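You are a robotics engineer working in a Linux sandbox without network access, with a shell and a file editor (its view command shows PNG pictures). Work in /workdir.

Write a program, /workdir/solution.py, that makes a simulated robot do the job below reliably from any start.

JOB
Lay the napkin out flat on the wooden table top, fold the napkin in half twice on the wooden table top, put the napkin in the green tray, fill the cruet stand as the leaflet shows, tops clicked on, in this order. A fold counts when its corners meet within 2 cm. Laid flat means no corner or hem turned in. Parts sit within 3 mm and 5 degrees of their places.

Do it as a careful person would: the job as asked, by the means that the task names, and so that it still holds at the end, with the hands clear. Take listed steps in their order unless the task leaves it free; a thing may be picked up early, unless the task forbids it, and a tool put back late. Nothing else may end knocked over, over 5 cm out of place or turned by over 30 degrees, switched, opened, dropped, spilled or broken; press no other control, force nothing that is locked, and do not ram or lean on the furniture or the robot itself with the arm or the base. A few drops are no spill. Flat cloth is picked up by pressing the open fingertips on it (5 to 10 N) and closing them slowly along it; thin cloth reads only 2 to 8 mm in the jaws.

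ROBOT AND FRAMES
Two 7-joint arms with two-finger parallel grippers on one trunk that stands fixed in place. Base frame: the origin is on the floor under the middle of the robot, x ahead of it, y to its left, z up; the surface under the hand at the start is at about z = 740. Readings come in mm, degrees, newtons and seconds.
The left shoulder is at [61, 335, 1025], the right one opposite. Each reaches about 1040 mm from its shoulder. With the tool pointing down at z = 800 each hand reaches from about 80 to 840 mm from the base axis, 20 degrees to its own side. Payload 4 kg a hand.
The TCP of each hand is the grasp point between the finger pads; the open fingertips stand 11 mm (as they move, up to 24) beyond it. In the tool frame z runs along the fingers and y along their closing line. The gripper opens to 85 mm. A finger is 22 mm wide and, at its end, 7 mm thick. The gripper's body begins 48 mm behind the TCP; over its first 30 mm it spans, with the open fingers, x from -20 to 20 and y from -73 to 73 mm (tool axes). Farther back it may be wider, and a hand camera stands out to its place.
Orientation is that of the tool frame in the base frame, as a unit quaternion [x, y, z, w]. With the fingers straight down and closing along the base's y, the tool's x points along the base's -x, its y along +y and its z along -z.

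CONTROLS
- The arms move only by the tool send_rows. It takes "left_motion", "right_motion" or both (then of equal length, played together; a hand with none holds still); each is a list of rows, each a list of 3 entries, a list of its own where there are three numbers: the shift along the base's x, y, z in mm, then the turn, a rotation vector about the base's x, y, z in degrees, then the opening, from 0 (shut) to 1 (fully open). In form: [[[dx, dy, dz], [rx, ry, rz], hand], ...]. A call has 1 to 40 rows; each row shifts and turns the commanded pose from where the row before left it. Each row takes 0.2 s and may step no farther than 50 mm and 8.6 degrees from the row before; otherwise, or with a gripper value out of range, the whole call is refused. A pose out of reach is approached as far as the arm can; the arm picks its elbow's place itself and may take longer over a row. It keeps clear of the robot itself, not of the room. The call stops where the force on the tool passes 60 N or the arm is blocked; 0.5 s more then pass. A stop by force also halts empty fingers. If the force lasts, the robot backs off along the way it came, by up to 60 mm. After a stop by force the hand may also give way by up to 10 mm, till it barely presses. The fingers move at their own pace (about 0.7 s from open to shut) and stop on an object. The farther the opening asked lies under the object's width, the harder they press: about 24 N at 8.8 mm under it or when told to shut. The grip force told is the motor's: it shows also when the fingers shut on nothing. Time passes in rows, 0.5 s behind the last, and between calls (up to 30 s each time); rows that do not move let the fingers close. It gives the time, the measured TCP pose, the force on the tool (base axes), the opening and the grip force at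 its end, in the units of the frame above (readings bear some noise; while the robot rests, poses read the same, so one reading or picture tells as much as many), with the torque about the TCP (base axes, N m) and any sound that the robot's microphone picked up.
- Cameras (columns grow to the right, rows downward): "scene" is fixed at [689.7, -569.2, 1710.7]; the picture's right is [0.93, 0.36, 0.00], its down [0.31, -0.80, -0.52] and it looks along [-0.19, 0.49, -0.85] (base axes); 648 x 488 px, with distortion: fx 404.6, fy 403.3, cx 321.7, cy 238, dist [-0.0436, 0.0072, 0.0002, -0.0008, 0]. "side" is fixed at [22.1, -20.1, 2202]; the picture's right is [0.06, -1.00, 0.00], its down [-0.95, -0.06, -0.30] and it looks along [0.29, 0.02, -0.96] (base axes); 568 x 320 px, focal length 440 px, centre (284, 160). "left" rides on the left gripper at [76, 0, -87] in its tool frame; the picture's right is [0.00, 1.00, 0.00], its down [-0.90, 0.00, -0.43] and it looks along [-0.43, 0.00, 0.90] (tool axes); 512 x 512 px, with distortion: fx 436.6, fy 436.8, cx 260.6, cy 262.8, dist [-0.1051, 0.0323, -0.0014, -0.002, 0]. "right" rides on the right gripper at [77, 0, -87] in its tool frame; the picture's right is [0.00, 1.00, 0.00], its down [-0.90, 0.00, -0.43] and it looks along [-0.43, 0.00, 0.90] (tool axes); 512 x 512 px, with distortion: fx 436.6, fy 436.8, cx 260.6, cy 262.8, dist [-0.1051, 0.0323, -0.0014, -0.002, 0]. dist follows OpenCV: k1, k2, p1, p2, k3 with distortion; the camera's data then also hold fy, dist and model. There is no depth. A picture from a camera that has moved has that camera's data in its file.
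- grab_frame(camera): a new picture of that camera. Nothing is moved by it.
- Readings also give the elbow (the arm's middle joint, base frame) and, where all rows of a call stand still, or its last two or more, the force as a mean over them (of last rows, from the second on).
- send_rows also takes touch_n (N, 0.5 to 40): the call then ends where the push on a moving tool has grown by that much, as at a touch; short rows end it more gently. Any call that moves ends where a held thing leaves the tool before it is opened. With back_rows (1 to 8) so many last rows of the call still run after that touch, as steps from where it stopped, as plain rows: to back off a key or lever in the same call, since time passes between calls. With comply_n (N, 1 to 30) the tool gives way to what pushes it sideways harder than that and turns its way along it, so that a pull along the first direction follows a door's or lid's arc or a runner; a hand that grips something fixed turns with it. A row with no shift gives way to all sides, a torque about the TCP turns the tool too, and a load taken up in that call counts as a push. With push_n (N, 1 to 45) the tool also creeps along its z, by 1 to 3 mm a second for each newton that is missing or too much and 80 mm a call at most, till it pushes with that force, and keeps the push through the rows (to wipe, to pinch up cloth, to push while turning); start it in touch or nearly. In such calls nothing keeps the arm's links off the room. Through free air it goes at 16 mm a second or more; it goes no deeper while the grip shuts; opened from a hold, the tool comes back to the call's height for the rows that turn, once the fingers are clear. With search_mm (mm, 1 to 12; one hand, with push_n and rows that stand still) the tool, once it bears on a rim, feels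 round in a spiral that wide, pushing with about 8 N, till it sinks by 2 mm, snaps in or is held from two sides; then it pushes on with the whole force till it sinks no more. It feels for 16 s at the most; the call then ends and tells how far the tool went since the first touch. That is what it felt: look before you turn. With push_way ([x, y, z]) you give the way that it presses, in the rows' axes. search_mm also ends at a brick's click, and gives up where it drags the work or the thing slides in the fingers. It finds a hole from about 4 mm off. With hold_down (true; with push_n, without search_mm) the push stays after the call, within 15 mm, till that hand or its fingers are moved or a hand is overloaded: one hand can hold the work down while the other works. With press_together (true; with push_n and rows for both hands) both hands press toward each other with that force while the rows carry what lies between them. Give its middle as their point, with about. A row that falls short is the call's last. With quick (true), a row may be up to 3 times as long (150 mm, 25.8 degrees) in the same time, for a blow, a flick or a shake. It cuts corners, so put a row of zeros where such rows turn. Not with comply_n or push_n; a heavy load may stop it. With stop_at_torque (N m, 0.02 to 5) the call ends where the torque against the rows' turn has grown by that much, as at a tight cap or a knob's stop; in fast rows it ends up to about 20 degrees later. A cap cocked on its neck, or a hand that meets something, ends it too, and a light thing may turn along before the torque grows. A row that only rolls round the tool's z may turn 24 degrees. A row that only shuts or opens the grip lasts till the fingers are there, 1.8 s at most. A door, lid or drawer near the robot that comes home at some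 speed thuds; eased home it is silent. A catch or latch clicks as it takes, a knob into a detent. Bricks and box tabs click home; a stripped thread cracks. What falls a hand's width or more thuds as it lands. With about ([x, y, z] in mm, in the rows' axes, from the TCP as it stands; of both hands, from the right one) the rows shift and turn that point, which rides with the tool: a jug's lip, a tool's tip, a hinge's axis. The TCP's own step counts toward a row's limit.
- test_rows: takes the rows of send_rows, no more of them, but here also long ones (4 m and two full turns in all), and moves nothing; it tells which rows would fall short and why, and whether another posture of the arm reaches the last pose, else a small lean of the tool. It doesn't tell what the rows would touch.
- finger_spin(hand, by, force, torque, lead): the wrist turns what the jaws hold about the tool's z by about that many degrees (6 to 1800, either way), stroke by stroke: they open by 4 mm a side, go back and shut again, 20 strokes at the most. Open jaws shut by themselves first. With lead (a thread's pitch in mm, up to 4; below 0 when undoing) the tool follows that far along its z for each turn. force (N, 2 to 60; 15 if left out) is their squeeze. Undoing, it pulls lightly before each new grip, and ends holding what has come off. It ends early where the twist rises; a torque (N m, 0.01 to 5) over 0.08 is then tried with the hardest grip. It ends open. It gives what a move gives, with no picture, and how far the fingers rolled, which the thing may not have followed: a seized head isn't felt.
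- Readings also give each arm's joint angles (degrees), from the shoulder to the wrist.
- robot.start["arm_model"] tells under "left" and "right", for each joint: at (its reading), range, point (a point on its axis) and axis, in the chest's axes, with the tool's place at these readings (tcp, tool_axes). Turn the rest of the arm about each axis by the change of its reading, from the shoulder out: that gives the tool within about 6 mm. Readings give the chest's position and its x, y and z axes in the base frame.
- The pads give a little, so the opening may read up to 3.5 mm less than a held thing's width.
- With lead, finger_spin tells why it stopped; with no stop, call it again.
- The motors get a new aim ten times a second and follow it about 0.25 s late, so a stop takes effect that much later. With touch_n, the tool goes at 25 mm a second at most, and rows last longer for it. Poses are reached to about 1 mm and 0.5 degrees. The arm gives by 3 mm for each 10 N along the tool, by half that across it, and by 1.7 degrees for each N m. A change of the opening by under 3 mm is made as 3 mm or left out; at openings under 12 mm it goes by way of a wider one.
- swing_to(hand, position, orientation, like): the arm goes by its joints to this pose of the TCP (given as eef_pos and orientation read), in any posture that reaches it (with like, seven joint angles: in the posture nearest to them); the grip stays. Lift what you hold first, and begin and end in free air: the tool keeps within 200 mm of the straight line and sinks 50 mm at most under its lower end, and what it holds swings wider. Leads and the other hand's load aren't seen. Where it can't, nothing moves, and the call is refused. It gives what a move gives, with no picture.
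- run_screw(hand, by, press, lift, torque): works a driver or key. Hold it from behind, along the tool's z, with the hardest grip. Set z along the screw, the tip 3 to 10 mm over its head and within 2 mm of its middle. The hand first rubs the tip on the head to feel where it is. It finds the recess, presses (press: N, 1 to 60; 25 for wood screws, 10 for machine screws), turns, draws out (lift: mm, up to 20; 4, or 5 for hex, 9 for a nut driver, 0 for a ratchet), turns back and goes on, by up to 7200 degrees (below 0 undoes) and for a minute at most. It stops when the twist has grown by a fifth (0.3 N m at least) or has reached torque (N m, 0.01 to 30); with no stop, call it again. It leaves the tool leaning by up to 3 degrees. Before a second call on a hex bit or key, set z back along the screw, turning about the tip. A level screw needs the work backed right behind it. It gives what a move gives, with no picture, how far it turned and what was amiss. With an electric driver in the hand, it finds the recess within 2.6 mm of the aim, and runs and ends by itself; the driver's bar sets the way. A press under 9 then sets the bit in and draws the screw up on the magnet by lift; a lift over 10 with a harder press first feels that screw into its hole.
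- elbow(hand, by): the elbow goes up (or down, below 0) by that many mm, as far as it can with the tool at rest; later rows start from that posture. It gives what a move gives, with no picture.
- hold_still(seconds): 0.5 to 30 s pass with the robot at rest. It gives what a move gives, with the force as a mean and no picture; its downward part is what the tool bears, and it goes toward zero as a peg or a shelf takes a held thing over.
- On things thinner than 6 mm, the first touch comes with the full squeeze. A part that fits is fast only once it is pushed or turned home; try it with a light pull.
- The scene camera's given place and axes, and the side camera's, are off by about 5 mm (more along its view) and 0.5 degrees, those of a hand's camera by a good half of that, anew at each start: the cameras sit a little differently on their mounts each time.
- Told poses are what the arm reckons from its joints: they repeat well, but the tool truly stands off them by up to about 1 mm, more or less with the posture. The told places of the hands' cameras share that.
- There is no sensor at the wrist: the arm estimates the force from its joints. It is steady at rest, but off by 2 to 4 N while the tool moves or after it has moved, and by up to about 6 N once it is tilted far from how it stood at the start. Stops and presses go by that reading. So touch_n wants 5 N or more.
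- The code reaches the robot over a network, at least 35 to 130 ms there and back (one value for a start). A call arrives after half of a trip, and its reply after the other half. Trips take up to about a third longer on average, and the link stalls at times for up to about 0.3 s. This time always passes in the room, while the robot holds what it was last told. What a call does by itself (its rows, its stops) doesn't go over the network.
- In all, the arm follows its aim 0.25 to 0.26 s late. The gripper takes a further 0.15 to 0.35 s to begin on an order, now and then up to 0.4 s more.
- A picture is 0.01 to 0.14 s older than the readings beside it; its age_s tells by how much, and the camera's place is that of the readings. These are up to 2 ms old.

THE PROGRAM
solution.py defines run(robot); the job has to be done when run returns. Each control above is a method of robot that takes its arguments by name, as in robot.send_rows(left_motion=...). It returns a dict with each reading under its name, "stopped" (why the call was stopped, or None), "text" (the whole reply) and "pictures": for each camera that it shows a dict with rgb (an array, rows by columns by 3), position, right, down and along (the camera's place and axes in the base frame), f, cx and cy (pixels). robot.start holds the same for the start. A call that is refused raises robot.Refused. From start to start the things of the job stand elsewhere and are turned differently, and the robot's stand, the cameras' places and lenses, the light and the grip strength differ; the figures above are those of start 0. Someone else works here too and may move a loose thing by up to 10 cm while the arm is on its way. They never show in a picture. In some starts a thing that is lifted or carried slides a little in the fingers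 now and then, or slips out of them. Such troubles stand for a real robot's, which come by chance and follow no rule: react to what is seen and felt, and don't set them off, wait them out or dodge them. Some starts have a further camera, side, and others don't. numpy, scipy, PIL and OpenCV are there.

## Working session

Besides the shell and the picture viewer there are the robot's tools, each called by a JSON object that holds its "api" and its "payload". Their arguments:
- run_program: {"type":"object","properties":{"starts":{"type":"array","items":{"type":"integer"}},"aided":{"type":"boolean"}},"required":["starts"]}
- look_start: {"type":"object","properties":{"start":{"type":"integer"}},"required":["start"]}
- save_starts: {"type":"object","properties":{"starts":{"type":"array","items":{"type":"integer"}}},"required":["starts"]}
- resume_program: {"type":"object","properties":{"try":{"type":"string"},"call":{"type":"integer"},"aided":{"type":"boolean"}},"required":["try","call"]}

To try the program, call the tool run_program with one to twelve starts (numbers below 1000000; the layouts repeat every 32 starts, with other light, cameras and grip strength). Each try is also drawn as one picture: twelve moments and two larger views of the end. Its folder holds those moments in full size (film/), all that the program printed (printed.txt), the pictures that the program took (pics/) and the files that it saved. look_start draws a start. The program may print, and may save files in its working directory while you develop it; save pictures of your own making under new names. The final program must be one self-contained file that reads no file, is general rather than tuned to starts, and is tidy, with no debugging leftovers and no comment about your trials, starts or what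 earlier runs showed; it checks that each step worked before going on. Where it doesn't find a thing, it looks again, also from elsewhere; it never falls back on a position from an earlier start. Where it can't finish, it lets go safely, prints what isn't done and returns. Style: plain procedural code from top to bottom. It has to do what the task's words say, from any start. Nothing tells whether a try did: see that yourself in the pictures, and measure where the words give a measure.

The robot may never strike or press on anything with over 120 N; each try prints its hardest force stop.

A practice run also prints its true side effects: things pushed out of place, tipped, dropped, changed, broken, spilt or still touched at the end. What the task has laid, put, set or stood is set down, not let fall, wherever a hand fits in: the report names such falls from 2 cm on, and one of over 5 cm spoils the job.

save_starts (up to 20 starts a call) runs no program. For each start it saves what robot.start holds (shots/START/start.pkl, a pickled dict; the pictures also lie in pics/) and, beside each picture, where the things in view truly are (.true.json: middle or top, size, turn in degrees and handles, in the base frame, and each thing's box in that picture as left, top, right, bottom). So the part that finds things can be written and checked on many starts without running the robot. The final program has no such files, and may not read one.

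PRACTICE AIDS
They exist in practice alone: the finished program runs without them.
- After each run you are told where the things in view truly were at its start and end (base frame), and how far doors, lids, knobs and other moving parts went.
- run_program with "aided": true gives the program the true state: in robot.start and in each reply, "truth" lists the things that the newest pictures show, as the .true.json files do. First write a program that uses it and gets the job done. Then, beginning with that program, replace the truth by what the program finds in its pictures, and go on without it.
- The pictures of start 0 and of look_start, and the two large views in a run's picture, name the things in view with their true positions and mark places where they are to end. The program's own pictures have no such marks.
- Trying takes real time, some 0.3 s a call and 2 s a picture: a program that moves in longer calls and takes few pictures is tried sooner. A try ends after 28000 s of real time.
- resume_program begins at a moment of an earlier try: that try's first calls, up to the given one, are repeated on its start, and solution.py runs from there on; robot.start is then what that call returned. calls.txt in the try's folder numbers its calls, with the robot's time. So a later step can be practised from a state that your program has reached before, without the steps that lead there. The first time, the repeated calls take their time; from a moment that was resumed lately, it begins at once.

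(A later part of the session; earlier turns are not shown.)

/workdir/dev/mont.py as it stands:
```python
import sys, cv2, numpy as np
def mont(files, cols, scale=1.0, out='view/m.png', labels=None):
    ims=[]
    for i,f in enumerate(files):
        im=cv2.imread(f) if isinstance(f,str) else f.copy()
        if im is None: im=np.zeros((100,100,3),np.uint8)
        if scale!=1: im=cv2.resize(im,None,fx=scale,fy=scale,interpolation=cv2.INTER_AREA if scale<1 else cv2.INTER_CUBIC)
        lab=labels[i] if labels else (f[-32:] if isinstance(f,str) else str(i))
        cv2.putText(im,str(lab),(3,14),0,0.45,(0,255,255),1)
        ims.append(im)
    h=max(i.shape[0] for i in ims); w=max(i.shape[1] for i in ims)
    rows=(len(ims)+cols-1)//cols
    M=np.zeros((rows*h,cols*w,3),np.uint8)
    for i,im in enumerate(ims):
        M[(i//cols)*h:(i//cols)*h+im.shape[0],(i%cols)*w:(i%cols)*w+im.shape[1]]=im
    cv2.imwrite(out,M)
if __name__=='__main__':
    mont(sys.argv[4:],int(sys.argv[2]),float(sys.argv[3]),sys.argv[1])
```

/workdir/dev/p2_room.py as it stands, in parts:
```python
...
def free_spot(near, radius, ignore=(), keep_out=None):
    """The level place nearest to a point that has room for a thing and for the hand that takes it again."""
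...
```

{"api": "run_program", "payload": {"starts": [0,1,4,5,6,8,9,15,16,17,20,26], "aided": true}}

```text
start 0: the program ran to its end; ended at 126 s after 91 calls; force stops 0; side effects: none; picture: runs/020_start0/film.png
truly, at the start (base frame, mm): napkin middle [419.0, 5.0, 757.0], its own corners [[390.0, 35.0, 741.0], [473.0, 78.0, 761.0], [559.0, 19.0, 741.0], [340.0, -84.0, 747.0]], 32% lying open; wooden table top top [635.0, -135.0, 740.0], turned -90.0 degrees; napkin tray top [421.0, 302.0, 745.0], turned -91.0 degrees; cruet stand middle [383.0, -164.0, 761.0], turned 135.0 degrees; oil cruet middle [570.0, -203.0, 802.0], turned -18.0 degrees; vinegar cruet middle [731.0, -324.0, 762.0], turned 91.0 degrees; cheese shaker middle [594.0, -105.0, 776.0], turned -71.0 degrees; chili shaker middle [527.0, -275.0, 784.0], turned -90.0 degrees; pourer middle [403.0, -418.0, 750.0], turned -135.0 degrees; pourer middle [420.0, -472.0, 753.0], turned -115.0 degrees; shaker top middle [510.0, -357.0, 756.0], turned -90.0 degrees; shaker top middle [528.0, -486.0, 748.0], turned 5.0 degrees; white serving board middle [475.0, -275.0, 744.0], turned -90.0 degrees; green tray middle [421.0, 302.0, 751.0], turned -91.0 degrees; cruet leaflet middle [796.0, -44.0, 873.0], turned -90.0 degrees
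truly, at the end (base frame, mm): napkin middle [420.0, 32.0, 752.0], its own corners [[392.0, 49.0, 741.0], [501.0, 104.0, 741.0], [571.0, 23.0, 741.0], [338.0, -56.0, 741.0]], 35% lying open; wooden table top top [635.0, -135.0, 740.0], turned -90.0 degrees; napkin tray top [421.0, 302.0, 745.0], turned -91.0 degrees; cruet stand middle [397.0, -248.0, 761.0], turned 134.0 degrees; oil cruet middle [397.0, -297.0, 807.0], turned -34.0 degrees; vinegar cruet middle [731.0, -324.0, 762.0], turned 91.0 degrees; cheese shaker middle [446.0, -249.0, 789.0], turned -71.0 degrees; chili shaker middle [383.0, -18.0, 763.0], turned -9.0 degrees; pourer middle [403.0, -418.0, 750.0], turned -135.0 degrees; pourer middle [420.0, -472.0, 753.0], turned -115.0 degrees; shaker top middle [447.0, -249.0, 823.0], turned -91.0 degrees; shaker top middle [447.0, -37.0, 749.0], turned 144.0 degrees; white serving board middle [475.0, -275.0, 744.0], turned -90.0 degrees; green tray middle [421.0, 302.0, 751.0], turned -91.0 degrees; cruet leaflet middle [796.0, -44.0, 873.0], turned -90.0 degrees

start 1: the program crashed; ended at 55 s after 40 calls; force stops 0; side effects: vinegar cruet is still touched; picture: runs/020_start1/film.png
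truly, at the start (base frame, mm): napkin middle [406.0, -82.0, 756.0], its own corners [[376.0, -41.0, 740.0], [430.0, 13.0, 749.0], [500.0, -48.0, 758.0], [328.0, -193.0, 741.0]], 30% lying open; wooden table top top [585.0, -185.0, 740.0], turned -90.0 degrees; napkin tray top [325.0, 255.0, 745.0], turned -80.0 degrees; cruet stand middle [368.0, -278.0, 761.0], turned 176.0 degrees; oil cruet middle [488.0, -160.0, 794.0], turned 160.0 degrees; vinegar cruet middle [542.0, -353.0, 802.0], turned 6.0 degrees; cheese shaker middle [498.0, -258.0, 784.0], turned 101.0 degrees; chili shaker middle [477.0, -325.0, 784.0], turned -90.0 degrees; pourer middle [355.0, -493.0, 753.0], turned 142.0 degrees; pourer middle [343.0, -533.0, 753.0], turned 161.0 degrees; shaker top middle [447.0, -532.0, 748.0], turned 138.0 degrees; shaker top middle [612.0, -402.0, 752.0], turned 152.0 degrees; white serving board middle [425.0, -325.0, 744.0], turned -90.0 degrees; cruet leaflet middle [753.0, -129.0, 873.0], turned -83.0 degrees; green tray middle [325.0, 255.0, 751.0], turned -80.0 degrees
truly, at the end (base frame, mm): napkin middle [405.0, -82.0, 756.0], its own corners [[376.0, -41.0, 740.0], [430.0, 13.0, 749.0], [500.0, -49.0, 755.0], [328.0, -193.0, 741.0]], 29% lying open; wooden table top top [585.0, -185.0, 740.0], turned -90.0 degrees; napkin tray top [325.0, 255.0, 745.0], turned -80.0 degrees; cruet stand middle [345.0, -297.0, 761.0], turned 176.0 degrees; oil cruet middle [377.0, -333.0, 807.0], turned 127.0 degrees; vinegar cruet middle [542.0, -353.0, 802.0], turned 6.0 degrees; cheese shaker middle [498.0, -258.0, 784.0], turned 101.0 degrees; chili shaker middle [477.0, -325.0, 784.0], turned -90.0 degrees; pourer middle [355.0, -493.0, 753.0], turned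 142.0 degrees; pourer middle [343.0, -533.0, 753.0], turned 161.0 degrees; shaker top middle [447.0, -532.0, 748.0], turned 138.0 degrees; shaker top middle [612.0, -402.0, 752.0], turned 152.0 degrees; white serving board middle [425.0, -325.0, 744.0], turned -90.0 degrees; cruet leaflet middle [753.0, -129.0, 873.0], turned -83.0 degrees; green tray middle [325.0, 255.0, 751.0], turned -80.0 degrees
Traceback (most recent call last):
  File "solution.py", line 437, in run
    A=over(name,hold,well(k),k,'carry'); err=np.r_[direction(rng.uniform(0,360))*k,0]; t=well(k)+err; log('insert',name,'err',err.round(1),'seat z',t[2]+hold)
  File "solution.py", line 420, in over
    _,yaw=best_yaw(target+UP*hold,60,[name,'stand']+state.get('under',[]),out+np.array([0,180,90,-90,30,-30]))
    ^^^^^
TypeError: cannot unpack non-iterable NoneType object

start 4: the program crashed; ended at 91 s after 54 calls; force stops 0; side effects: chili shaker is still touched; picture: runs/020_start4/film.png
truly, at the start (base frame, mm): napkin middle [461.0, 6.0, 759.0], its own corners [[442.0, 42.0, 741.0], [492.0, 87.0, 749.0], [534.0, 57.0, 752.0], [380.0, -91.0, 741.0]], 28% lying open; wooden table top top [585.0, -135.0, 740.0], turned -90.0 degrees; napkin tray top [374.0, 308.0, 745.0], turned -91.0 degrees; cruet stand middle [350.0, -235.0, 761.0], turned -90.0 degrees; oil cruet middle [543.0, -231.0, 802.0], turned -113.0 degrees; vinegar cruet middle [464.0, -435.0, 794.0], turned -96.0 degrees; cheese shaker middle [564.0, -88.0, 763.0], turned -172.0 degrees; chili shaker middle [588.0, -306.0, 784.0], turned -71.0 degrees; pourer middle [407.0, -402.0, 753.0], turned 77.0 degrees; pourer middle [324.0, -417.0, 753.0], turned 16.0 degrees; shaker top middle [460.0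, -357.0, 756.0], turned -90.0 degrees; shaker top middle [534.0, -418.0, 748.0], turned -119.0 degrees; white serving board middle [425.0, -275.0, 744.0], turned -90.0 degrees; green tray middle [374.0, 308.0, 751.0], turned -91.0 degrees; cruet leaflet middle [756.0, -91.0, 873.0], turned -89.0 degrees
truly, at the end (base frame, mm): napkin middle [461.0, 6.0, 759.0], its own corners [[442.0, 42.0, 741.0], [492.0, 87.0, 749.0], [534.0, 57.0, 752.0], [380.0, -91.0, 741.0]], 28% lying open; napkin tray top [374.0, 308.0, 745.0], turned -91.0 degrees; cruet stand middle [356.0, -241.0, 761.0], turned -89.0 degrees; oil cruet middle [391.0, -206.0, 807.0], turned -112.0 degrees; vinegar cruet middle [391.0, -273.0, 807.0], turned -35.0 degrees; cheese shaker middle [564.0, -88.0, 763.0], turned -172.0 degrees; chili shaker middle [589.0, -306.0, 784.0], turned -71.0 degrees; pourer middle [324.0, -417.0, 753.0], turned 16.0 degrees; shaker top middle [460.0, -357.0, 756.0], turned -90.0 degrees; shaker top middle [534.0, -418.0, 748.0], turned -119.0 degrees; white serving board middle [425.0, -275.0, 744.0], turned -90.0 degrees; cruet leaflet middle [756.0, -91.0, 873.0], turned -89.0 degrees; green tray middle [374.0, 308.0, 751.0], turned -91.0 degrees
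Traceback (most recent call last):
  File "solution.py", line 437, in run
    A=over(name,hold,well(k),k,'carry'); err=np.r_[direction(rng.uniform(0,360))*k,0]; t=well(k)+err; log('insert',name,'err',err.round(1),'seat z',t[2]+hold)
  File "solution.py", line 420, in over
    _,yaw=best_yaw(target+UP*hold,60,[name,'stand']+state.get('under',[]),out+np.array([0,180,90,-90,30,-30]))
    ^^^^^
TypeError: cannot unpack non-iterable NoneType object

start 5: the program ran to its end; ended at 144 s after 100 calls; force stops 0; side effects: none; picture: runs/020_start5/film.png
truly, at the start (base frame, mm): napkin middle [451.0, -32.0, 756.0], its own corners [[417.0, 0.0, 741.0], [484.0, 47.0, 741.0], [613.0, -37.0, 741.0], [382.0, -131.0, 741.0]], 37% lying open; wooden table top top [635.0, -185.0, 740.0], turned -90.0 degrees; napkin tray top [379.0, 282.0, 745.0], turned -93.0 degrees; cruet stand middle [365.0, -217.0, 761.0], turned -118.0 degrees; oil cruet middle [599.0, -292.0, 802.0], turned -167.0 degrees; vinegar cruet middle [745.0, -431.0, 794.0], turned 124.0 degrees; cheese shaker middle [586.0, -149.0, 776.0], turned 121.0 degrees; chili shaker middle [550.0, -526.0, 776.0], turned -70.0 degrees; pourer middle [488.0, -487.0, 753.0], turned 5.0 degrees; pourer middle [460.0, -543.0, 753.0], turned 3.0 degrees; shaker top middle [497.0, -386.0, 756.0], turned -114.0 degrees; shaker top middle [587.0, -377.0, 756.0], turned -100.0 degrees; white serving board middle [475.0, -325.0, 744.0], turned -90.0 degrees; green tray middle [379.0, 282.0, 751.0], turned -93.0 degrees; cruet leaflet middle [784.0, -156.0, 873.0], turned -87.0 degrees
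truly, at the end (base frame, mm): napkin middle [451.0, -32.0, 756.0], its own corners [[417.0, 0.0, 741.0], [484.0, 47.0, 741.0], [613.0, -37.0, 741.0], [382.0, -131.0, 741.0]], 37% lying open; wooden table top top [635.0, -185.0, 740.0], turned -90.0 degrees; napkin tray top [379.0, 282.0, 745.0], turned -93.0 degrees; cruet stand middle [394.0, -298.0, 761.0], turned -118.0 degrees; oil cruet middle [440.0, -284.0, 807.0], turned -150.0 degrees; vinegar cruet middle [408.0, -345.0, 807.0], turned -159.0 degrees; cheese shaker middle [380.0, -253.0, 789.0], turned -117.0 degrees; chili shaker middle [349.0, -314.0, 789.0], turned -38.0 degrees; pourer middle [488.0, -487.0, 753.0], turned 5.0 degrees; pourer middle [460.0, -543.0, 753.0], turned 3.0 degrees; shaker top middle [381.0, -253.0, 823.0], turned -101.0 degrees; shaker top middle [395.0, -300.0, 782.0], turned -63.0 degrees; white serving board middle [475.0, -325.0, 744.0], turned -90.0 degrees; green tray middle [379.0, 282.0, 751.0], turned -93.0 degrees; cruet leaflet middle [784.0, -156.0, 873.0], turned -87.0 degrees

start 6: the program ran to its end; ended at 176 s after 101 calls; force stops 0; side effects: none; picture: runs/020_start6/film.png
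truly, at the start (base frame, mm): napkin middle [417.0, -41.0, 755.0], its own corners [[385.0, -12.0, 741.0], [435.0, 42.0, 748.0], [576.0, -48.0, 741.0], [338.0, -134.0, 741.0]], 35% lying open; wooden table top top [635.0, -235.0, 740.0], turned -90.0 degrees; napkin tray top [388.0, 253.0, 745.0], turned -79.0 degrees; cruet stand middle [350.0, -249.0, 760.0], turned -54.0 degrees; oil cruet middle [610.0, -295.0, 802.0], turned -90.0 degrees; vinegar cruet middle [535.0, -549.0, 794.0], turned -174.0 degrees; cheese shaker middle [575.0, -204.0, 776.0], turned 119.0 degrees; chili shaker middle [653.0, -544.0, 776.0], turned -101.0 degrees; pourer middle [439.0, -419.0, 761.0], turned -66.0 degrees; pourer middle [368.0, -563.0, 753.0], turned 47.0 degrees; shaker top middle [495.0, -444.0, 756.0], turned 77.0 degrees; shaker top middle [606.0, -408.0, 756.0], turned 47.0 degrees; white serving board middle [475.0, -375.0, 744.0], turned -90.0 degrees; green tray middle [388.0, 253.0, 751.0], turned -79.0 degrees; cruet leaflet middle [806.0, -125.0, 873.0], turned -97.0 degrees
truly, at the end (base frame, mm): napkin middle [417.0, -41.0, 755.0], its own corners [[385.0, -12.0, 741.0], [435.0, 42.0, 748.0], [576.0, -48.0, 741.0], [338.0, -134.0, 741.0]], 35% lying open; wooden table top top [635.0, -235.0, 740.0], turned -90.0 degrees; napkin tray top [388.0, 253.0, 745.0], turned -79.0 degrees; cruet stand middle [451.0, -677.0, 753.0], turned -54.0 degrees; oil cruet middle [459.0, -630.0, 799.0], turned -98.0 degrees; vinegar cruet middle [501.0, -685.0, 799.0], turned 177.0 degrees; cheese shaker middle [404.0, -671.0, 781.0], turned -55.0 degrees; chili shaker middle [445.0, -724.0, 781.0], turned -88.0 degrees; pourer middle [436.0, -420.0, 761.0], turned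 -157.0 degrees; pourer middle [368.0, -563.0, 753.0], turned 47.0 degrees; shaker top middle [404.0, -671.0, 815.0], turned 83.0 degrees; shaker top middle [445.0, -724.0, 814.0], turned 47.0 degrees; white serving board middle [475.0, -375.0, 744.0], turned -90.0 degrees; green tray middle [388.0, 253.0, 751.0], turned -79.0 degrees

start 8: the program ran to its end; ended at 114 s after 80 calls; force stops 0; side effects: none; picture: runs/020_start8/film.png
truly, at the start (base frame, mm): napkin middle [546.0, -46.0, 759.0], its own corners [[508.0, -17.0, 741.0], [540.0, 32.0, 758.0], [685.0, -20.0, 741.0], [489.0, -123.0, 741.0]], 29% lying open; wooden table top top [685.0, -185.0, 740.0], turned -90.0 degrees; napkin tray top [442.0, 267.0, 745.0], turned -95.0 degrees; cruet stand middle [450.0, -285.0, 761.0], turned -90.0 degrees; oil cruet middle [577.0, -160.0, 794.0], turned -118.0 degrees; vinegar cruet middle [640.0, -330.0, 802.0], turned 167.0 degrees; cheese shaker middle [611.0, -254.0, 784.0], turned -123.0 degrees; chili shaker middle [783.0, -349.0, 776.0], turned 75.0 degrees; pourer middle [381.0, -401.0, 761.0], turned 5.0 degrees; pourer middle [420.0, -418.0, 761.0], turned 98.0 degrees; shaker top middle [558.0, -343.0, 756.0], turned 95.0 degrees; shaker top middle [699.0, -451.0, 752.0], turned -119.0 degrees; white serving board middle [525.0, -325.0, 744.0], turned -90.0 degrees; green tray middle [442.0, 267.0, 751.0], turned -95.0 degrees; cruet leaflet middle [815.0, -85.0, 873.0], turned -90.0 degrees
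truly, at the end (base frame, mm): napkin middle [547.0, -46.0, 758.0], its own corners [[508.0, -17.0, 741.0], [540.0, 32.0, 758.0], [685.0, -20.0, 741.0], [489.0, -123.0, 741.0]], 29% lying open; wooden table top top [685.0, -185.0, 740.0], turned -90.0 degrees; napkin tray top [442.0, 267.0, 745.0], turned -95.0 degrees; cruet stand middle [446.0, -297.0, 761.0], turned -89.0 degrees; oil cruet middle [481.0, -263.0, 807.0], turned -118.0 degrees; vinegar cruet middle [482.0, -332.0, 807.0], turned -148.0 degrees; cheese shaker middle [609.0, -244.0, 784.0], turned -130.0 degrees; chili shaker middle [783.0, -349.0, 776.0], turned 75.0 degrees; pourer middle [381.0, -399.0, 761.0], turned 93.0 degrees; pourer middle [423.0, -418.0, 761.0], turned 8.0 degrees; shaker top middle [610.0, -243.0, 822.0], turned 145.0 degrees; shaker top middle [700.0, -451.0, 752.0], turned -120.0 degrees; white serving board middle [525.0, -325.0, 744.0], turned -90.0 degrees; green tray middle [442.0, 267.0, 751.0], turned -95.0 degrees; cruet leaflet middle [815.0, -85.0, 873.0], turned -90.0 degrees

start 9: the program crashed; ended at 15 s after 11 calls; force stops 0; side effects: none; picture: runs/020_start9/film.png
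truly, at the start (base frame, mm): napkin middle [421.0, -14.0, 755.0], its own corners [[384.0, 25.0, 741.0], [436.0, 79.0, 745.0], [581.0, -14.0, 741.0], [332.0, -117.0, 741.0]], 38% lying open; wooden table top top [585.0, -185.0, 740.0], turned -90.0 degrees; napkin tray top [334.0, 277.0, 745.0], turned -86.0 degrees; cruet stand middle [316.0, -224.0, 761.0], turned 123.0 degrees; oil cruet middle [470.0, -253.0, 802.0], turned 178.0 degrees; vinegar cruet middle [676.0, -335.0, 762.0], turned -85.0 degrees; cheese shaker middle [497.0, -164.0, 776.0], turned 12.0 degrees; chili shaker middle [535.0, -362.0, 784.0], turned 172.0 degrees; pourer middle [429.0, -543.0, 753.0], turned 128.0 degrees; pourer middle [302.0, -400.0, 761.0], turned 20.0 degrees; shaker top middle [460.0, -407.0, 756.0], turned -90.0 degrees; shaker top middle [599.0, -511.0, 748.0], turned 31.0 degrees; white serving board middle [425.0, -325.0, 744.0], turned -90.0 degrees; cruet leaflet middle [740.0, -82.0, 873.0], turned -84.0 degrees; green tray middle [334.0, 277.0, 751.0], turned -86.0 degrees
truly, at the end (base frame, mm): napkin middle [421.0, -14.0, 755.0], its own corners [[384.0, 25.0, 741.0], [436.0, 79.0, 745.0], [581.0, -14.0, 741.0], [332.0, -117.0, 741.0]], 38% lying open; wooden table top top [585.0, -185.0, 740.0], turned -90.0 degrees; napkin tray top [334.0, 277.0, 745.0], turned -86.0 degrees; cruet stand middle [316.0, -224.0, 761.0], turned 123.0 degrees; oil cruet middle [470.0, -253.0, 802.0], turned 178.0 degrees; vinegar cruet middle [676.0, -335.0, 762.0], turned -85.0 degrees; cheese shaker middle [497.0, -164.0, 776.0], turned 12.0 degrees; chili shaker middle [535.0, -362.0, 784.0], turned 172.0 degrees; pourer middle [429.0, -543.0, 753.0], turned 128.0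 degrees; pourer middle [302.0, -400.0, 761.0], turned 20.0 degrees; shaker top middle [460.0, -407.0, 756.0], turned -90.0 degrees; shaker top middle [599.0, -511.0, 748.0], turned 31.0 degrees; green tray middle [334.0, 277.0, 751.0], turned -86.0 degrees; cruet leaflet middle [740.0, -82.0, 873.0], turned -84.0 degrees; white serving board middle [425.0, -325.0, 744.0], turned -90.0 degrees
Traceback (most recent call last):
  File "solution.py", line 433, in run
    stand_move(); done={}
    ~~~~~~~~~~^^
  File "solution.py", line 394, in stand_move
    st=state['stand']; c=st['foot']; _,yaw=best_yaw(c+UP*45,85,['stand'],st['yaw']+45+np.arange(4)*90)
                                     ^^^^^
TypeError: cannot unpack non-iterable NoneType object

start 15: the program ran to its end; ended at 137 s after 91 calls; force stops 0; side effects: none; picture: runs/020_start15/film.png
truly, at the start (base frame, mm): napkin middle [517.0, -83.0, 754.0], its own corners [[477.0, -51.0, 741.0], [518.0, 12.0, 741.0], [639.0, -97.0, 741.0], [438.0, -182.0, 741.0]], 37% lying open; wooden table top top [685.0, -235.0, 740.0], turned -90.0 degrees; napkin tray top [448.0, 214.0, 745.0], turned -93.0 degrees; cruet stand middle [450.0, -335.0, 761.0], turned -90.0 degrees; oil cruet middle [615.0, -207.0, 794.0], turned -108.0 degrees; vinegar cruet middle [780.0, -430.0, 794.0], turned 12.0 degrees; cheese shaker middle [676.0, -305.0, 784.0], turned 23.0 degrees; chili shaker middle [567.0, -578.0, 776.0], turned -173.0 degrees; pourer middle [454.0, -444.0, 761.0], turned 174.0 degrees; pourer middle [468.0, -510.0, 752.0], turned -130.0 degrees; shaker top middle [545.0, -448.0, 756.0], turned 101.0 degrees; shaker top middle [569.0, -379.0, 756.0], turned 60.0 degrees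; white serving board middle [525.0, -375.0, 744.0], turned -90.0 degrees; green tray middle [448.0, 214.0, 751.0], turned -93.0 degrees; cruet leaflet middle [843.0, -157.0, 873.0], turned -85.0 degrees
truly, at the end (base frame, mm): napkin middle [517.0, -83.0, 754.0], its own corners [[477.0, -51.0, 741.0], [518.0, 12.0, 741.0], [639.0, -97.0, 741.0], [438.0, -182.0, 741.0]], 37% lying open; wooden table top top [685.0, -235.0, 740.0], turned -90.0 degrees; napkin tray top [448.0, 214.0, 745.0], turned -93.0 degrees; cruet stand middle [398.0, -627.0, 753.0], turned -90.0 degrees; oil cruet middle [431.0, -594.0, 799.0], turned -168.0 degrees; vinegar cruet middle [780.0, -430.0, 794.0], turned 12.0 degrees; cheese shaker middle [364.0, -593.0, 781.0], turned -22.0 degrees; chili shaker middle [363.0, -663.0, 781.0], turned 171.0 degrees; pourer middle [452.0, -443.0, 761.0], turned 155.0 degrees; pourer middle [470.0, -510.0, 751.0], turned -118.0 degrees; shaker top middle [364.0, -593.0, 815.0], turned 27.0 degrees; shaker top middle [363.0, -663.0, 814.0], turned 11.0 degrees; white serving board middle [525.0, -375.0, 744.0], turned -90.0 degrees; green tray middle [448.0, 214.0, 751.0], turned -93.0 degrees

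start 16: the program ran to its end; ended at 100 s after 71 calls; force stops 0; side effects: none; picture: runs/020_start16/film.png
truly, at the start (base frame, mm): napkin middle [522.0, -86.0, 760.0], its own corners [[479.0, -62.0, 740.0], [530.0, -3.0, 747.0], [674.0, -57.0, 741.0], [446.0, -188.0, 772.0]], 37% lying open; wooden table top top [685.0, -185.0, 740.0], turned -90.0 degrees; napkin tray top [420.0, 278.0, 745.0], turned -91.0 degrees; cruet stand middle [500.0, -180.0, 759.0], turned 71.0 degrees; oil cruet middle [672.0, -271.0, 802.0], turned 152.0 degrees; vinegar cruet middle [811.0, -365.0, 794.0], turned 76.0 degrees; cheese shaker middle [667.0, -162.0, 776.0], turned 168.0 degrees; chili shaker middle [767.0, -442.0, 776.0], turned -91.0 degrees; pourer middle [452.0, -500.0, 753.0], turned -141.0 degrees; pourer middle [505.0, -428.0, 761.0], turned 109.0 degrees; shaker top middle [560.0, -407.0, 756.0], turned -90.0 degrees; shaker top middle [634.0, -509.0, 748.0], turned 158.0 degrees; white serving board middle [525.0, -325.0, 744.0], turned -90.0 degrees; green tray middle [420.0, 278.0, 751.0], turned -91.0 degrees; cruet leaflet middle [815.0, -85.0, 873.0], turned -90.0 degrees
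truly, at the end (base frame, mm): napkin middle [495.0, -149.0, 759.0], its own corners [[471.0, -84.0, 741.0], [550.0, 4.0, 741.0], [657.0, -157.0, 741.0], [415.0, -296.0, 764.0]], 53% lying open; wooden table top top [685.0, -185.0, 740.0], turned -90.0 degrees; napkin tray top [420.0, 278.0, 745.0], turned -91.0 degrees; cruet stand middle [463.0, -297.0, 761.0], turned 71.0 degrees; oil cruet middle [420.0, -319.0, 807.0], turned 178.0 degrees; vinegar cruet middle [811.0, -365.0, 794.0], turned 76.0 degrees; cheese shaker middle [485.0, -340.0, 789.0], turned 118.0 degrees; chili shaker middle [767.0, -442.0, 776.0], turned -91.0 degrees; pourer middle [452.0, -500.0, 753.0], turned -141.0 degrees; pourer middle [505.0, -428.0, 761.0], turned 109.0 degrees; shaker top middle [485.0, -340.0, 822.0], turned -52.0 degrees; white serving board middle [525.0, -325.0, 744.0], turned -90.0 degrees; green tray middle [420.0, 278.0, 751.0], turned -91.0 degrees; cruet leaflet middle [803.0, -45.0, 873.0], turned -92.0 degrees

start 17: the program ran to its end; ended at 110 s after 72 calls; force stops 0; side effects: none; picture: runs/020_start17/film.png
truly, at the start (base frame, mm): napkin middle [438.0, -137.0, 754.0], its own corners [[405.0, -104.0, 741.0], [432.0, -39.0, 750.0], [559.0, -101.0, 741.0], [364.0, -230.0, 741.0]], 34% lying open; wooden table top top [585.0, -285.0, 740.0], turned -90.0 degrees; napkin tray top [348.0, 163.0, 745.0], turned -93.0 degrees; cruet stand middle [347.0, -292.0, 760.0], turned 63.0 degrees; oil cruet middle [549.0, -237.0, 762.0], turned -2.0 degrees; vinegar cruet middle [673.0, -580.0, 794.0], turned -160.0 degrees; cheese shaker middle [477.0, -345.0, 784.0], turned -90.0 degrees; chili shaker middle [525.0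, -594.0, 762.0], turned 1.0 degrees; pourer middle [287.0, -427.0, 761.0], turned 86.0 degrees; pourer middle [395.0, -448.0, 761.0], turned 38.0 degrees; shaker top middle [447.0, -461.0, 756.0], turned 10.0 degrees; shaker top middle [652.0, -463.0, 748.0], turned 172.0 degrees; white serving board middle [425.0, -425.0, 744.0], turned -90.0 degrees; cruet leaflet middle [754.0, -182.0, 873.0], turned -84.0 degrees; green tray middle [348.0, 163.0, 751.0], turned -93.0 degrees
truly, at the end (base frame, mm): napkin middle [438.0, -137.0, 754.0], its own corners [[405.0, -104.0, 741.0], [432.0, -39.0, 750.0], [559.0, -101.0, 741.0], [364.0, -230.0, 741.0]], 34% lying open; wooden table top top [585.0, -285.0, 740.0], turned -90.0 degrees; napkin tray top [348.0, 163.0, 745.0], turned -93.0 degrees; cruet stand middle [348.0, -630.0, 753.0], turned 63.0 degrees; oil cruet middle [549.0, -237.0, 762.0], turned -2.0 degrees; vinegar cruet middle [332.0, -586.0, 799.0], turned 143.0 degrees; cheese shaker middle [362.0, -675.0, 781.0], turned -132.0 degrees; chili shaker middle [525.0, -594.0, 762.0], turned 1.0 degrees; pourer middle [287.0, -427.0, 761.0], turned 86.0 degrees; pourer middle [395.0, -448.0, 761.0], turned 38.0 degrees; shaker top middle [362.0, -675.0, 814.0], turned -14.0 degrees; shaker top middle [652.0, -463.0, 748.0], turned 172.0 degrees; white serving board middle [425.0, -425.0, 744.0], turned -90.0 degrees; green tray middle [348.0, 163.0, 751.0], turned -93.0 degrees

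start 20: the program ran to its end; ended at 164 s after 101 calls; force stops 0; side effects: none; picture: runs/020_start20/film.png
truly, at the start (base frame, mm): napkin middle [489.0, -153.0, 755.0], its own corners [[446.0, -117.0, 741.0], [505.0, -62.0, 746.0], [645.0, -133.0, 741.0], [428.0, -257.0, 741.0]], 35% lying open; wooden table top top [585.0, -285.0, 740.0], turned -90.0 degrees; napkin tray top [319.0, 152.0, 745.0], turned -97.0 degrees; cruet stand middle [350.0, -385.0, 761.0], turned -90.0 degrees; oil cruet middle [577.0, -255.0, 794.0], turned -76.0 degrees; vinegar cruet middle [506.0, -443.0, 802.0], turned 1.0 degrees; cheese shaker middle [468.0, -313.0, 784.0], turned 17.0 degrees; chili shaker middle [676.0, -584.0, 776.0], turned 144.0 degrees; pourer middle [418.0, -600.0, 753.0], turned -32.0 degrees; pourer middle [427.0, -660.0, 753.0], turned 43.0 degrees; shaker top middle [460.0, -507.0, 756.0], turned -90.0 degrees; shaker top middle [676.0, -488.0, 748.0], turned -134.0 degrees; white serving board middle [425.0, -425.0, 744.0], turned -90.0 degrees; green tray middle [319.0, 152.0, 751.0], turned -97.0 degrees; cruet leaflet middle [751.0, -187.0, 873.0], turned -96.0 degrees
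truly, at the end (base frame, mm): napkin middle [490.0, -154.0, 755.0], its own corners [[446.0, -117.0, 741.0], [505.0, -62.0, 746.0], [645.0, -132.0, 741.0], [428.0, -257.0, 741.0]], 37% lying open; wooden table top top [585.0, -285.0, 740.0], turned -90.0 degrees; napkin tray top [319.0, 152.0, 745.0], turned -97.0 degrees; cruet stand middle [365.0, -455.0, 761.0], turned -93.0 degrees; oil cruet middle [400.0, -423.0, 807.0], turned -79.0 degrees; vinegar cruet middle [398.0, -490.0, 807.0], turned -32.0 degrees; cheese shaker middle [333.0, -420.0, 789.0], turned -31.0 degrees; chili shaker middle [328.0, -489.0, 789.0], turned 115.0 degrees; pourer middle [418.0, -600.0, 753.0], turned -32.0 degrees; pourer middle [427.0, -660.0, 753.0], turned 43.0 degrees; shaker top middle [333.0, -420.0, 822.0], turned -126.0 degrees; shaker top middle [328.0, -489.0, 822.0], turned -171.0 degrees; white serving board middle [425.0, -425.0, 744.0], turned -90.0 degrees; green tray middle [319.0, 152.0, 751.0], turned -97.0 degrees; cruet leaflet middle [751.0, -187.0, 873.0], turned -96.0 degrees

start 26: the program crashed; ended at 17 s after 11 calls; force stops 0; side effects: none; picture: runs/020_start26/film.png
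truly, at the start (base frame, mm): napkin middle [361.0, -59.0, 757.0], its own corners [[343.0, -26.0, 740.0], [390.0, 7.0, 753.0], [485.0, -87.0, 741.0], [289.0, -145.0, 741.0]], 28% lying open; wooden table top top [585.0, -235.0, 740.0], turned -90.0 degrees; napkin tray top [314.0, 250.0, 745.0], turned -84.0 degrees; cruet stand middle [306.0, -338.0, 761.0], turned 161.0 degrees; oil cruet middle [561.0, -181.0, 762.0], turned 4.0 degrees; vinegar cruet middle [555.0, -386.0, 802.0], turned -60.0 degrees; cheese shaker middle [489.0, -260.0, 784.0], turned 105.0 degrees; chili shaker middle [530.0, -557.0, 762.0], turned 2.0 degrees; pourer middle [340.0, -585.0, 753.0], turned -108.0 degrees; pourer middle [387.0, -483.0, 761.0], turned 26.0 degrees; shaker top middle [449.0, -502.0, 753.0], turned 65.0 degrees; shaker top middle [697.0, -467.0, 748.0], turned -160.0 degrees; white serving board middle [417.0, -375.0, 744.0], turned -88.0 degrees; cruet leaflet middle [748.0, -174.0, 873.0], turned -99.0 degrees; green tray middle [314.0, 250.0, 751.0], turned -84.0 degrees
truly, at the end (base frame, mm): napkin middle [361.0, -59.0, 757.0], its own corners [[343.0, -26.0, 740.0], [390.0, 7.0, 753.0], [485.0, -87.0, 741.0], [289.0, -145.0, 741.0]], 28% lying open; wooden table top top [585.0, -235.0, 740.0], turned -90.0 degrees; napkin tray top [314.0, 250.0, 745.0], turned -84.0 degrees; cruet stand middle [306.0, -338.0, 761.0], turned 161.0 degrees; oil cruet middle [561.0, -181.0, 762.0], turned 4.0 degrees; vinegar cruet middle [555.0, -386.0, 802.0], turned -60.0 degrees; cheese shaker middle [489.0, -260.0, 784.0], turned 105.0 degrees; chili shaker middle [530.0, -557.0, 762.0], turned 2.0 degrees; pourer middle [340.0, -585.0, 753.0], turned -108.0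 degrees; pourer middle [387.0, -483.0, 761.0], turned 26.0 degrees; shaker top middle [449.0, -502.0, 753.0], turned 65.0 degrees; shaker top middle [697.0, -467.0, 748.0], turned -160.0 degrees; green tray middle [314.0, 250.0, 751.0], turned -84.0 degrees; white serving board middle [417.0, -375.0, 744.0], turned -88.0 degrees; cruet leaflet middle [748.0, -174.0, 873.0], turned -99.0 degrees
Traceback (most recent call last):
  File "solution.py", line 433, in run
    stand_move(); done={}
    ~~~~~~~~~~^^
  File "solution.py", line 394, in stand_move
    st=state['stand']; c=st['foot']; _,yaw=best_yaw(c+UP*45,85,['stand'],st['yaw']+45+np.arange(4)*90)
                                     ^^^^^
TypeError: cannot unpack non-iterable NoneType object
```

```bash
cd /workdir
cut -c1-420 runs/020_start6/log.txt | sed 's/F=//; s/st=stopped in row//' | head -70
```

```text
  r t=22.2 p=[350.4, -248.7, 778.2] [0.0, 0.1, -0.2] o=85.2 g=0.1 st=
    stand down right joints allow a turn about the tool's z of: [220.0, -280.0]
  r t=24.1 p=[350.6, -248.9, 778.7] [-0.2, -0.8, -0.6] o=51.3 g=26.1 st=
    stand grip right joints allow a turn about the tool's z of: [220.0, -280.0]
  r t=25.4 p=[350.4, -249.2, 793.6] [0.5, -1.2, -2.7] o=51.3 g=26.5 st=
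    up15 right joints allow a turn about the tool's z of: [220.0, -280.0]
[[350.0, -250.0, 775.0]]
  r t=32.2 p=[451.5, -676.4, 785.4] [-0.2, -0.7, -1.4] o=51.3 g=27.1 st=
    over right joints allow a turn about the tool's z of: [250.0, -190.0]
  r t=34.2 p=[451.4, -676.1, 771.8] [-0.2, -0.8, -2.3] o=50.4 g=25.0  7 (right hand): the force on the tool changed
    set right joints allow a turn about the tool's z of: [250.0, -190.0] | stopped in row 7 (right hand): the force on the tool changed by as much as was asked; the commanded pose now lies on the row's line, as far along as the tool got
stand by hand [ 451.4 -676.1  771.8] 351.0 {'foot': array([ 451., -677.,  740.]), 'yaw': 36.0}
pick oil cruet (np.float64(13.895820190296185), np.float64(0.0))
  r t=45.4 p=[610.0, -295.0, 818.5] [-0.4, -1.5, 0.0] o=71.1 g=0.0 st=
    down right joints allow a turn about the tool's z of: [210.0, -220.0]
  r t=47.4 p=[609.9, -295.4, 818.8] [0.2, -1.0, 0.4] o=44.7 g=27.2 st=
    grip right joints allow a turn about the tool's z of: [210.0, -220.0]
insert oil cruet err [-0. -0.  0.] seat z 816.8
  r t=54.1 p=[459.2, -629.7, 815.7] [-0.4, 0.8, 4.3] o=44.7 g=27.8 st=
    plain right joints allow a turn about the tool's z of: [250.0, -200.0]
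pick vinegar cruet (np.float64(13.857451787670835), np.float64(-30.0))
  r t=61.8 p=[534.7, -549.2, 810.2] [-0.2, -0.8, 0.5] o=71.1 g=0.1 st=
    down right joints allow a turn about the tool's z of: [210.0, -220.0]
  r t=63.8 p=[534.9, -549.1, 810.3] [0.3, -1.0, 0.7] o=44.4 g=27.5 st=
    grip right joints allow a turn about the tool's z of: [210.0, -220.0]
insert vinegar cruet err [3.  0.4 0. ] seat z 816.3
  r t=69.7 p=[501.0, -684.5, 815.4] [-0.8, -0.8, 4.3] o=44.4 g=27.8 st=
    plain right joints allow a turn about the tool's z of: [210.0, -210.0]
pick cheese shaker (np.float64(13.982455627189012), np.float64(15.0))
  r t=78.6 p=[575.6, -204.2, 798.4] [-0.4, -0.6, 0.6] o=71.1 g=0.0 st=
    down right joints allow a turn about the tool's z of: [220.0, -220.0]
  r t=80.6 p=[575.6, -204.0, 798.7] [-0.1, -0.6, 0.3] o=44.4 g=27.2 st=
    grip right joints allow a turn about the tool's z of: [220.0, -220.0]
insert cheese shaker err [-0.5 -0.9  0. ] seat z 804.7
  r t=89.5 p=[403.5, -669.9, 803.6] [0.1, -1.0, 4.2] o=44.4 g=27.1 st=
    plain right joints allow a turn about the tool's z of: [110.0, -340.0]
pick chili shaker (np.float64(13.88887257032015), np.float64(-15.0))
  r t=99.8 p=[652.4, -544.1, 796.3] [-0.1, -0.5, 0.5] o=71.1 g=0.0 st=
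    down right joints allow a turn about the tool's z of: [210.0, -190.0]
  r t=101.8 p=[652.6, -544.0, 796.6] [-0.6, 0.1, 2.8] o=44.7 g=27.4 st=
    grip right joints allow a turn about the tool's z of: [210.0, -190.0]
insert chili shaker err [1.1 1.7 0. ] seat z 802.6
  r t=109.1 p=[444.6, -723.1, 801.6] [-1.1, -0.7, 1.6] o=44.7 g=27.6  6 (right hand): the force on the tool changed
    plain right joints allow a turn about the tool's z of: [250.0, -180.0] | stopped in row 6 (right hand): the force on the tool changed by as much as was asked; the commanded pose now lies on the row's line, as far along as the tool got
pick first top (np.float64(13.977458817242084), np.float64(-15.0))
  r t=116.8 p=[494.8, -443.8, 772.6] [-0.5, 0.0, 0.3] o=70.8 g=0.0 st=
    down right joints allow a turn about the tool's z of: [230.0, -230.0]
  r t=118.7 p=[494.7, -443.8, 772.3] [-0.8, 0.1, -0.2] o=44.4 g=27.6 st=
    grip right joints allow a turn about the tool's z of: [230.0, -230.0]
cap first top err [ 0. -0.  0.] rim z 841.3
  r t=125.0 p=[403.1, -670.5, 831.3] [0.5, 0.0, 1.6] o=44.4 g=27.6  6 (right hand): the force on the tool changed
    plain right joints allow a turn about the tool's z of: [260.0, -190.0] | stopped in row 6 (right hand): the force on the tool changed by as much as was asked; the commanded pose now lies on the row's line, as far along as the tool got
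  r t=127.2 p=[405.5, -671.2, 819.9] [-1.9, 4.5, 26.7] o=44.4 g=27.2 st=
    push right joints allow a turn about the tool's z of: [260.0, -190.0]
[('cheese shaker', [404.0, -671.0, 781.0], 0), ('chili shaker', [445.0, -724.0, 781.0], 0), ('shaker top', [404.0, -671.0, 815.0], 0), ('shaker top', [606.0, -408.0, 756.0], 0)]
pick second top (np.float64(13.815726794655497), np.float64(-15.0))
  r t=138.0 p=[606.5, -406.5, 771.9] [-0.1, -0.4, 0.2] o=71.1 g=0.0 st=
    down right joints allow a turn about the tool's z of: [210.0, -220.0]
  r t=140.0 p=[606.4, -406.6, 771.7] [-0.2, -0.4, 0.2] o=44.4 g=27.2 st=
    grip right joints allow a turn about the tool's z of: [210.0, -220.0]
cap second top err [-2.1 -1.3  0. ] rim z 840.7
  r t=146.6 p=[443.3, -725.7, 840.3] [-0.6, -0.9, -0.1] o=44.4 g=27.3  4 (right hand): the force on the tool changed
    plain right joints allow a turn about the tool's z of: [250.0, -180.0] | stopped in row 4 (right hand): the force on the tool changed by as much as was asked; the commanded pose now lies on the row's line, as far along as the tool got
  r t=162.7 p=[441.6, -719.1, 830.7] [1.3, -1.6, 1.0] o=44.4 g=26.9  5 (right hand): it sank and bears again, or i
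    search right joints allow a turn about the tool's z of: [250.0, -180.0] | the right tool went since the first touch: [-1.7, 6.9, -9.3] | stopped in row 5 (right hand): it sank and bears again, or is held from two sides; the commanded pose is now the measured one
  r t=164.9 p=[444.6, -722.4, 819.6] [-0.9, 0.6, 27.4] o=44.4 g=27.4 st=
    push right joints allow a turn about the tool's z of: [250.0, -180.0] | heard: snap
[('cheese shaker', [404.0, -671.0, 781.0], 0), ('chili shaker', [445.0, -724.0, 781.0], 0), ('shaker top', [404.0, -671.0, 815.0], 0), ('shaker top', [445.0, -724.0, 814.0], 0)]
[('cruet stand', [451.0, -677.0, 753.0], 0, -54.0), ('oil cruet', [459.0, -630.0, 799.0], 0, -98.0), ('vinegar cruet', [501.0, -685.0, 799.0], 0, 177.0), ('cheese shaker', [404.0, -671.0, 781.0], 0, -55.0), ('chili shaker', [445.0, -724.0, 781.0], 0, -88.0), ('shaker top', [404.0, -671.0, 815.0], 0, 83.0), ('shaker top', [445.0, -724.0, 814.0], 0, 47.0)]
real 281.605970621109
```

```bash
cd /workdir; cat > dev/lg.py <<'E'
import sys,re
for f in sys.argv[1:]:
    print('==',f); prev=''
    for l in open(f):
        l=l.rstrip()
        if l.startswith('  r t='): prev=re.sub(r'st=.*','',l[4:]).replace('F=',''); continue
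        l=re.sub(r"right joints allow[^\]]*\]",'',l); l=re.sub(r'; the commanded.*','',l).replace('stopped in row','row').replace('(right hand)','').replace('the force on the tool changed by as much as was asked','touch')
        if re.match(r'\s+(stand down|down|grip|over|stand grip)',l) or l.startswith(('pick','[(','stand by')): continue
        print(l.strip()[:170],prev if l.startswith(' ') else '')
E
python3 dev/lg.py runs/020_start{0,5,8}/log.txt; grep -h -o "heard.*" runs/020*/log.txt | sort | uniq -c; grep -h real runs/020*/log.txt
```

```text
== runs/020_start0/log.txt
up15 t=25.7 p=[383.0, -165.0, 793.7] [0.4, -0.2, -3.3] o=50.6 g=23.8 
[[383.0, -166.0, 776.0]] 
set  | row 6 : touch t=29.0 p=[395.3, -247.7, 779.6] [1.1, 0.0, -1.9] o=50.6 g=23.0 
insert oil cruet err [-0. -0.  0.] seat z 823.9 
plain  | row 6 : touch t=45.0 p=[395.3, -296.0, 823.0] [0.5, -0.7, 1.4] o=44.2 g=23.4 
skip vinegar cruet 
insert cheese shaker err [ 0.7 -0.7  0. ] seat z 812.4 
plain  | row 7 : touch t=62.8 p=[445.1, -248.1, 811.6] [0.4, -0.5, 0.9] o=44.2 g=23.5 
insert chili shaker err [-1.7 -1.1  0. ] seat z 812.9 
plain t=76.7 p=[395.1, -200.8, 808.7] [0.7, 0.1, 0.5] o=0.0 g=19.9 
cap first top err [ 0. -0.  0.] rim z 849.1 
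plain  | row 6 : touch t=93.2 p=[446.2, -248.3, 839.2] [0.5, -1.4, 1.6] o=44.5 g=24.0 
push t=95.4 p=[447.7, -248.1, 827.3] [-1.5, -1.7, 27.6] o=44.5 g=23.4 
cap second top err [ 2.4 -0.6  0. ] rim z 839.8 
plain t=112.8 p=[384.5, -18.8, 824.3] [0.6, 0.0, 0.5] o=44.5 g=24.2 
push t=114.9 p=[388.6, -19.8, 805.9] [0.0, -8.1, 28.1] o=44.8 g=23.8 
real 227.18339943885803 
== runs/020_start5/log.txt
up15 t=22.8 p=[364.9, -217.5, 794.6] [-0.6, -0.4, -1.8] o=50.4 g=31.2 
[[365.0, -218.0, 776.0]] 
set  | row 6 : touch t=26.2 p=[395.0, -296.3, 780.4] [-1.2, -2.3, -2.4] o=50.4 g=31.4 
insert oil cruet err [ 0. -0.  0.] seat z 824.0 
plain t=41.8 p=[440.7, -282.4, 823.0] [-1.2, -1.5, 3.3] o=44.4 g=31.5 
insert vinegar cruet err [-1.7 -2.5  0. ] seat z 825.0 
plain  | row 6 : touch t=60.1 p=[406.8, -345.5, 824.2] [0.0, -1.9, -0.8] o=44.8 g=31.8 
insert cheese shaker err [ 0.3 -1.   0. ] seat z 811.4 
plain  | row 7 : touch t=79.4 p=[380.2, -253.5, 810.6] [0.0, -0.7, 0.4] o=44.8 g=31.9 
insert chili shaker err [ 0.7 -1.9  0. ] seat z 811.8 
plain  | row 7 : touch t=98.2 p=[348.6, -314.0, 810.8] [-1.2, -1.8, 0.7] o=44.4 g=31.9 
cap first top err [-0.  0.  0.] rim z 850.0 
plain  | row 6 : touch t=113.4 p=[380.3, -253.0, 840.1] [0.4, -1.3, 0.9] o=44.4 g=32.3 
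push t=115.6 p=[381.9, -252.2, 828.0] [-1.9, -2.4, 26.1] o=44.0 g=30.2 
cap second top err [1.6 1.9 0. ] rim z 849.2 
plain  | row 6 : touch t=132.4 p=[351.0, -312.4, 841.0] [-0.2, -0.7, -0.7] o=44.0 g=30.4 
push t=134.6 p=[352.6, -312.8, 828.0] [-1.3, -1.5, 17.8] o=43.5 g=30.5 
real 266.91576981544495 
== runs/020_start8/log.txt
up15 t=25.6 p=[449.6, -285.1, 794.5] [0.5, 1.0, -3.4] o=50.4 g=35.0 
[[450.0, -285.0, 775.0]] 
set  | row 6 : touch t=28.4 p=[445.2, -296.5, 780.5] [-0.9, 1.5, -1.9] o=50.4 g=34.1 
insert oil cruet err [-0. -0.  0.] seat z 824.5 
plain  | row 6 : touch t=46.5 p=[479.6, -262.8, 823.4] [0.6, 0.2, 0.0] o=44.8 g=35.7 
insert vinegar cruet err [ 2.9 -0.9  0. ] seat z 823.9 
plain  | row 6 : touch t=61.7 p=[482.7, -331.8, 823.1] [-0.4, 1.0, 0.0] o=44.5 g=36.0 
insert cheese shaker err [ 0.1 -1.   0. ] seat z 811.7 
plain t=78.5 p=[411.3, -264.4, 808.1] [-0.2, 1.2, 0.3] o=0.0 g=28.9 
skip chili shaker 
cap first top err [-0.  0.  0.] rim z 844.6 
plain  | row 5 : touch t=99.2 p=[607.9, -242.1, 841.4] [1.3, 1.3, 0.2] o=44.5 g=34.8 
push t=101.4 p=[610.7, -242.6, 834.0] [-5.6, 0.3, 27.1] o=44.1 g=34.2 
real 212.38363480567932 
      6 heard: snap
real 227.18339943885803
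real 244.98881006240845
real 231.89106059074402
real 201.20621800422668
real 282.2025053501129
real 266.91576981544495
real 281.605970621109
real 212.38363480567932
```

```bash
cd /workdir; python3 dev/lg.py runs/020_start{15,16,17,20}/log.txt | grep -A3 "^cap\|==" | grep -v "^insert\|^--\|up15\|^\[\[\|^set"; python3 dev/mont.py view/a.png 4 0.75 $(ls runs/020_start0/x*.png | sed -n '13,14p') $(ls runs/020_start8/x*.png | sed -n '13,14p')  $(ls runs/020_start5/x*.png | sed -n '17,22p') runs/020_start6/x*end.png runs/020_start15/x*end.png; sed -n '50,62p' runs/020_start0/calls.txt
```

```text
== runs/020_start15/log.txt
cap first top err [-0.  0.  0.] rim z 841.5 
plain  | row 6 : touch t=106.3 p=[363.8, -592.1, 831.6] [0.7, 0.2, 1.5] o=44.4 g=27.0 
push t=108.5 p=[364.6, -593.1, 820.0] [-1.1, 3.4, 28.1] o=44.4 g=27.5 
cap second top err [-2.5 -0.5  0. ] rim z 842.1 
plain  | row 6 : touch t=125.5 p=[361.8, -662.4, 831.8] [0.8, 0.5, 1.8] o=44.1 g=27.5 
push  | heard: snap t=127.7 p=[363.0, -663.1, 820.0] [-0.5, 2.9, 24.9] o=44.1 g=27.5 
real 244.98881006240845 
== runs/020_start16/log.txt
cap first top err [0. 0. 0.] rim z 849.0 
plain  | row 6 : touch t=86.4 p=[485.6, -340.1, 839.6] [-0.4, -0.1, 0.8] o=44.4 g=36.9 
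push  | heard: snap t=88.5 p=[486.0, -339.5, 831.8] [-3.6, -1.6, 24.4] o=44.0 g=35.7 
real 231.89106059074402 
== runs/020_start17/log.txt
cap first top err [-0.  0.  0.] rim z 841.7 
plain  | row 6 : touch t=94.0 p=[362.2, -674.5, 831.9] [-0.7, 1.6, 1.3] o=44.4 g=29.7 
push  | heard: snap t=96.2 p=[363.6, -675.6, 819.4] [-0.3, 2.8, 24.5] o=44.0 g=28.4 
real 201.20621800422668 
== runs/020_start20/log.txt
cap first top err [-0. -0.  0.] rim z 850.4 
plain  | row 6 : touch t=131.9 p=[333.0, -420.3, 840.5] [-1.4, 0.9, 1.7] o=44.4 g=40.0 
push  | heard: snap t=134.1 p=[334.0, -420.7, 828.3] [-1.4, 1.8, 20.1] o=44.1 g=39.0 
cap second top err [-1.7  1.8  0. ] rim z 849.5 
plain  | row 6 : touch t=153.2 p=[326.8, -487.8, 839.7] [0.3, 1.0, 1.0] o=44.1 g=40.4 
push  | heard: snap t=155.4 p=[327.8, -488.7, 828.1] [-1.2, -1.1, 22.4] o=44.1 g=38.4 
real 282.2025053501129 
50 66.7 s grab_frame
51 68.3 s send_rows
52 69.4 s send_rows
53 71.1 s send_rows
54 73.4 s send_rows
55 73.4 s grab_frame
56 75.0 s send_rows
57 76.7 s send_rows
58 78.3 s send_rows
59 79.4 s send_rows
60 81.9 s send_rows
61 81.9 s grab_frame
62 84.5 s send_rows
```

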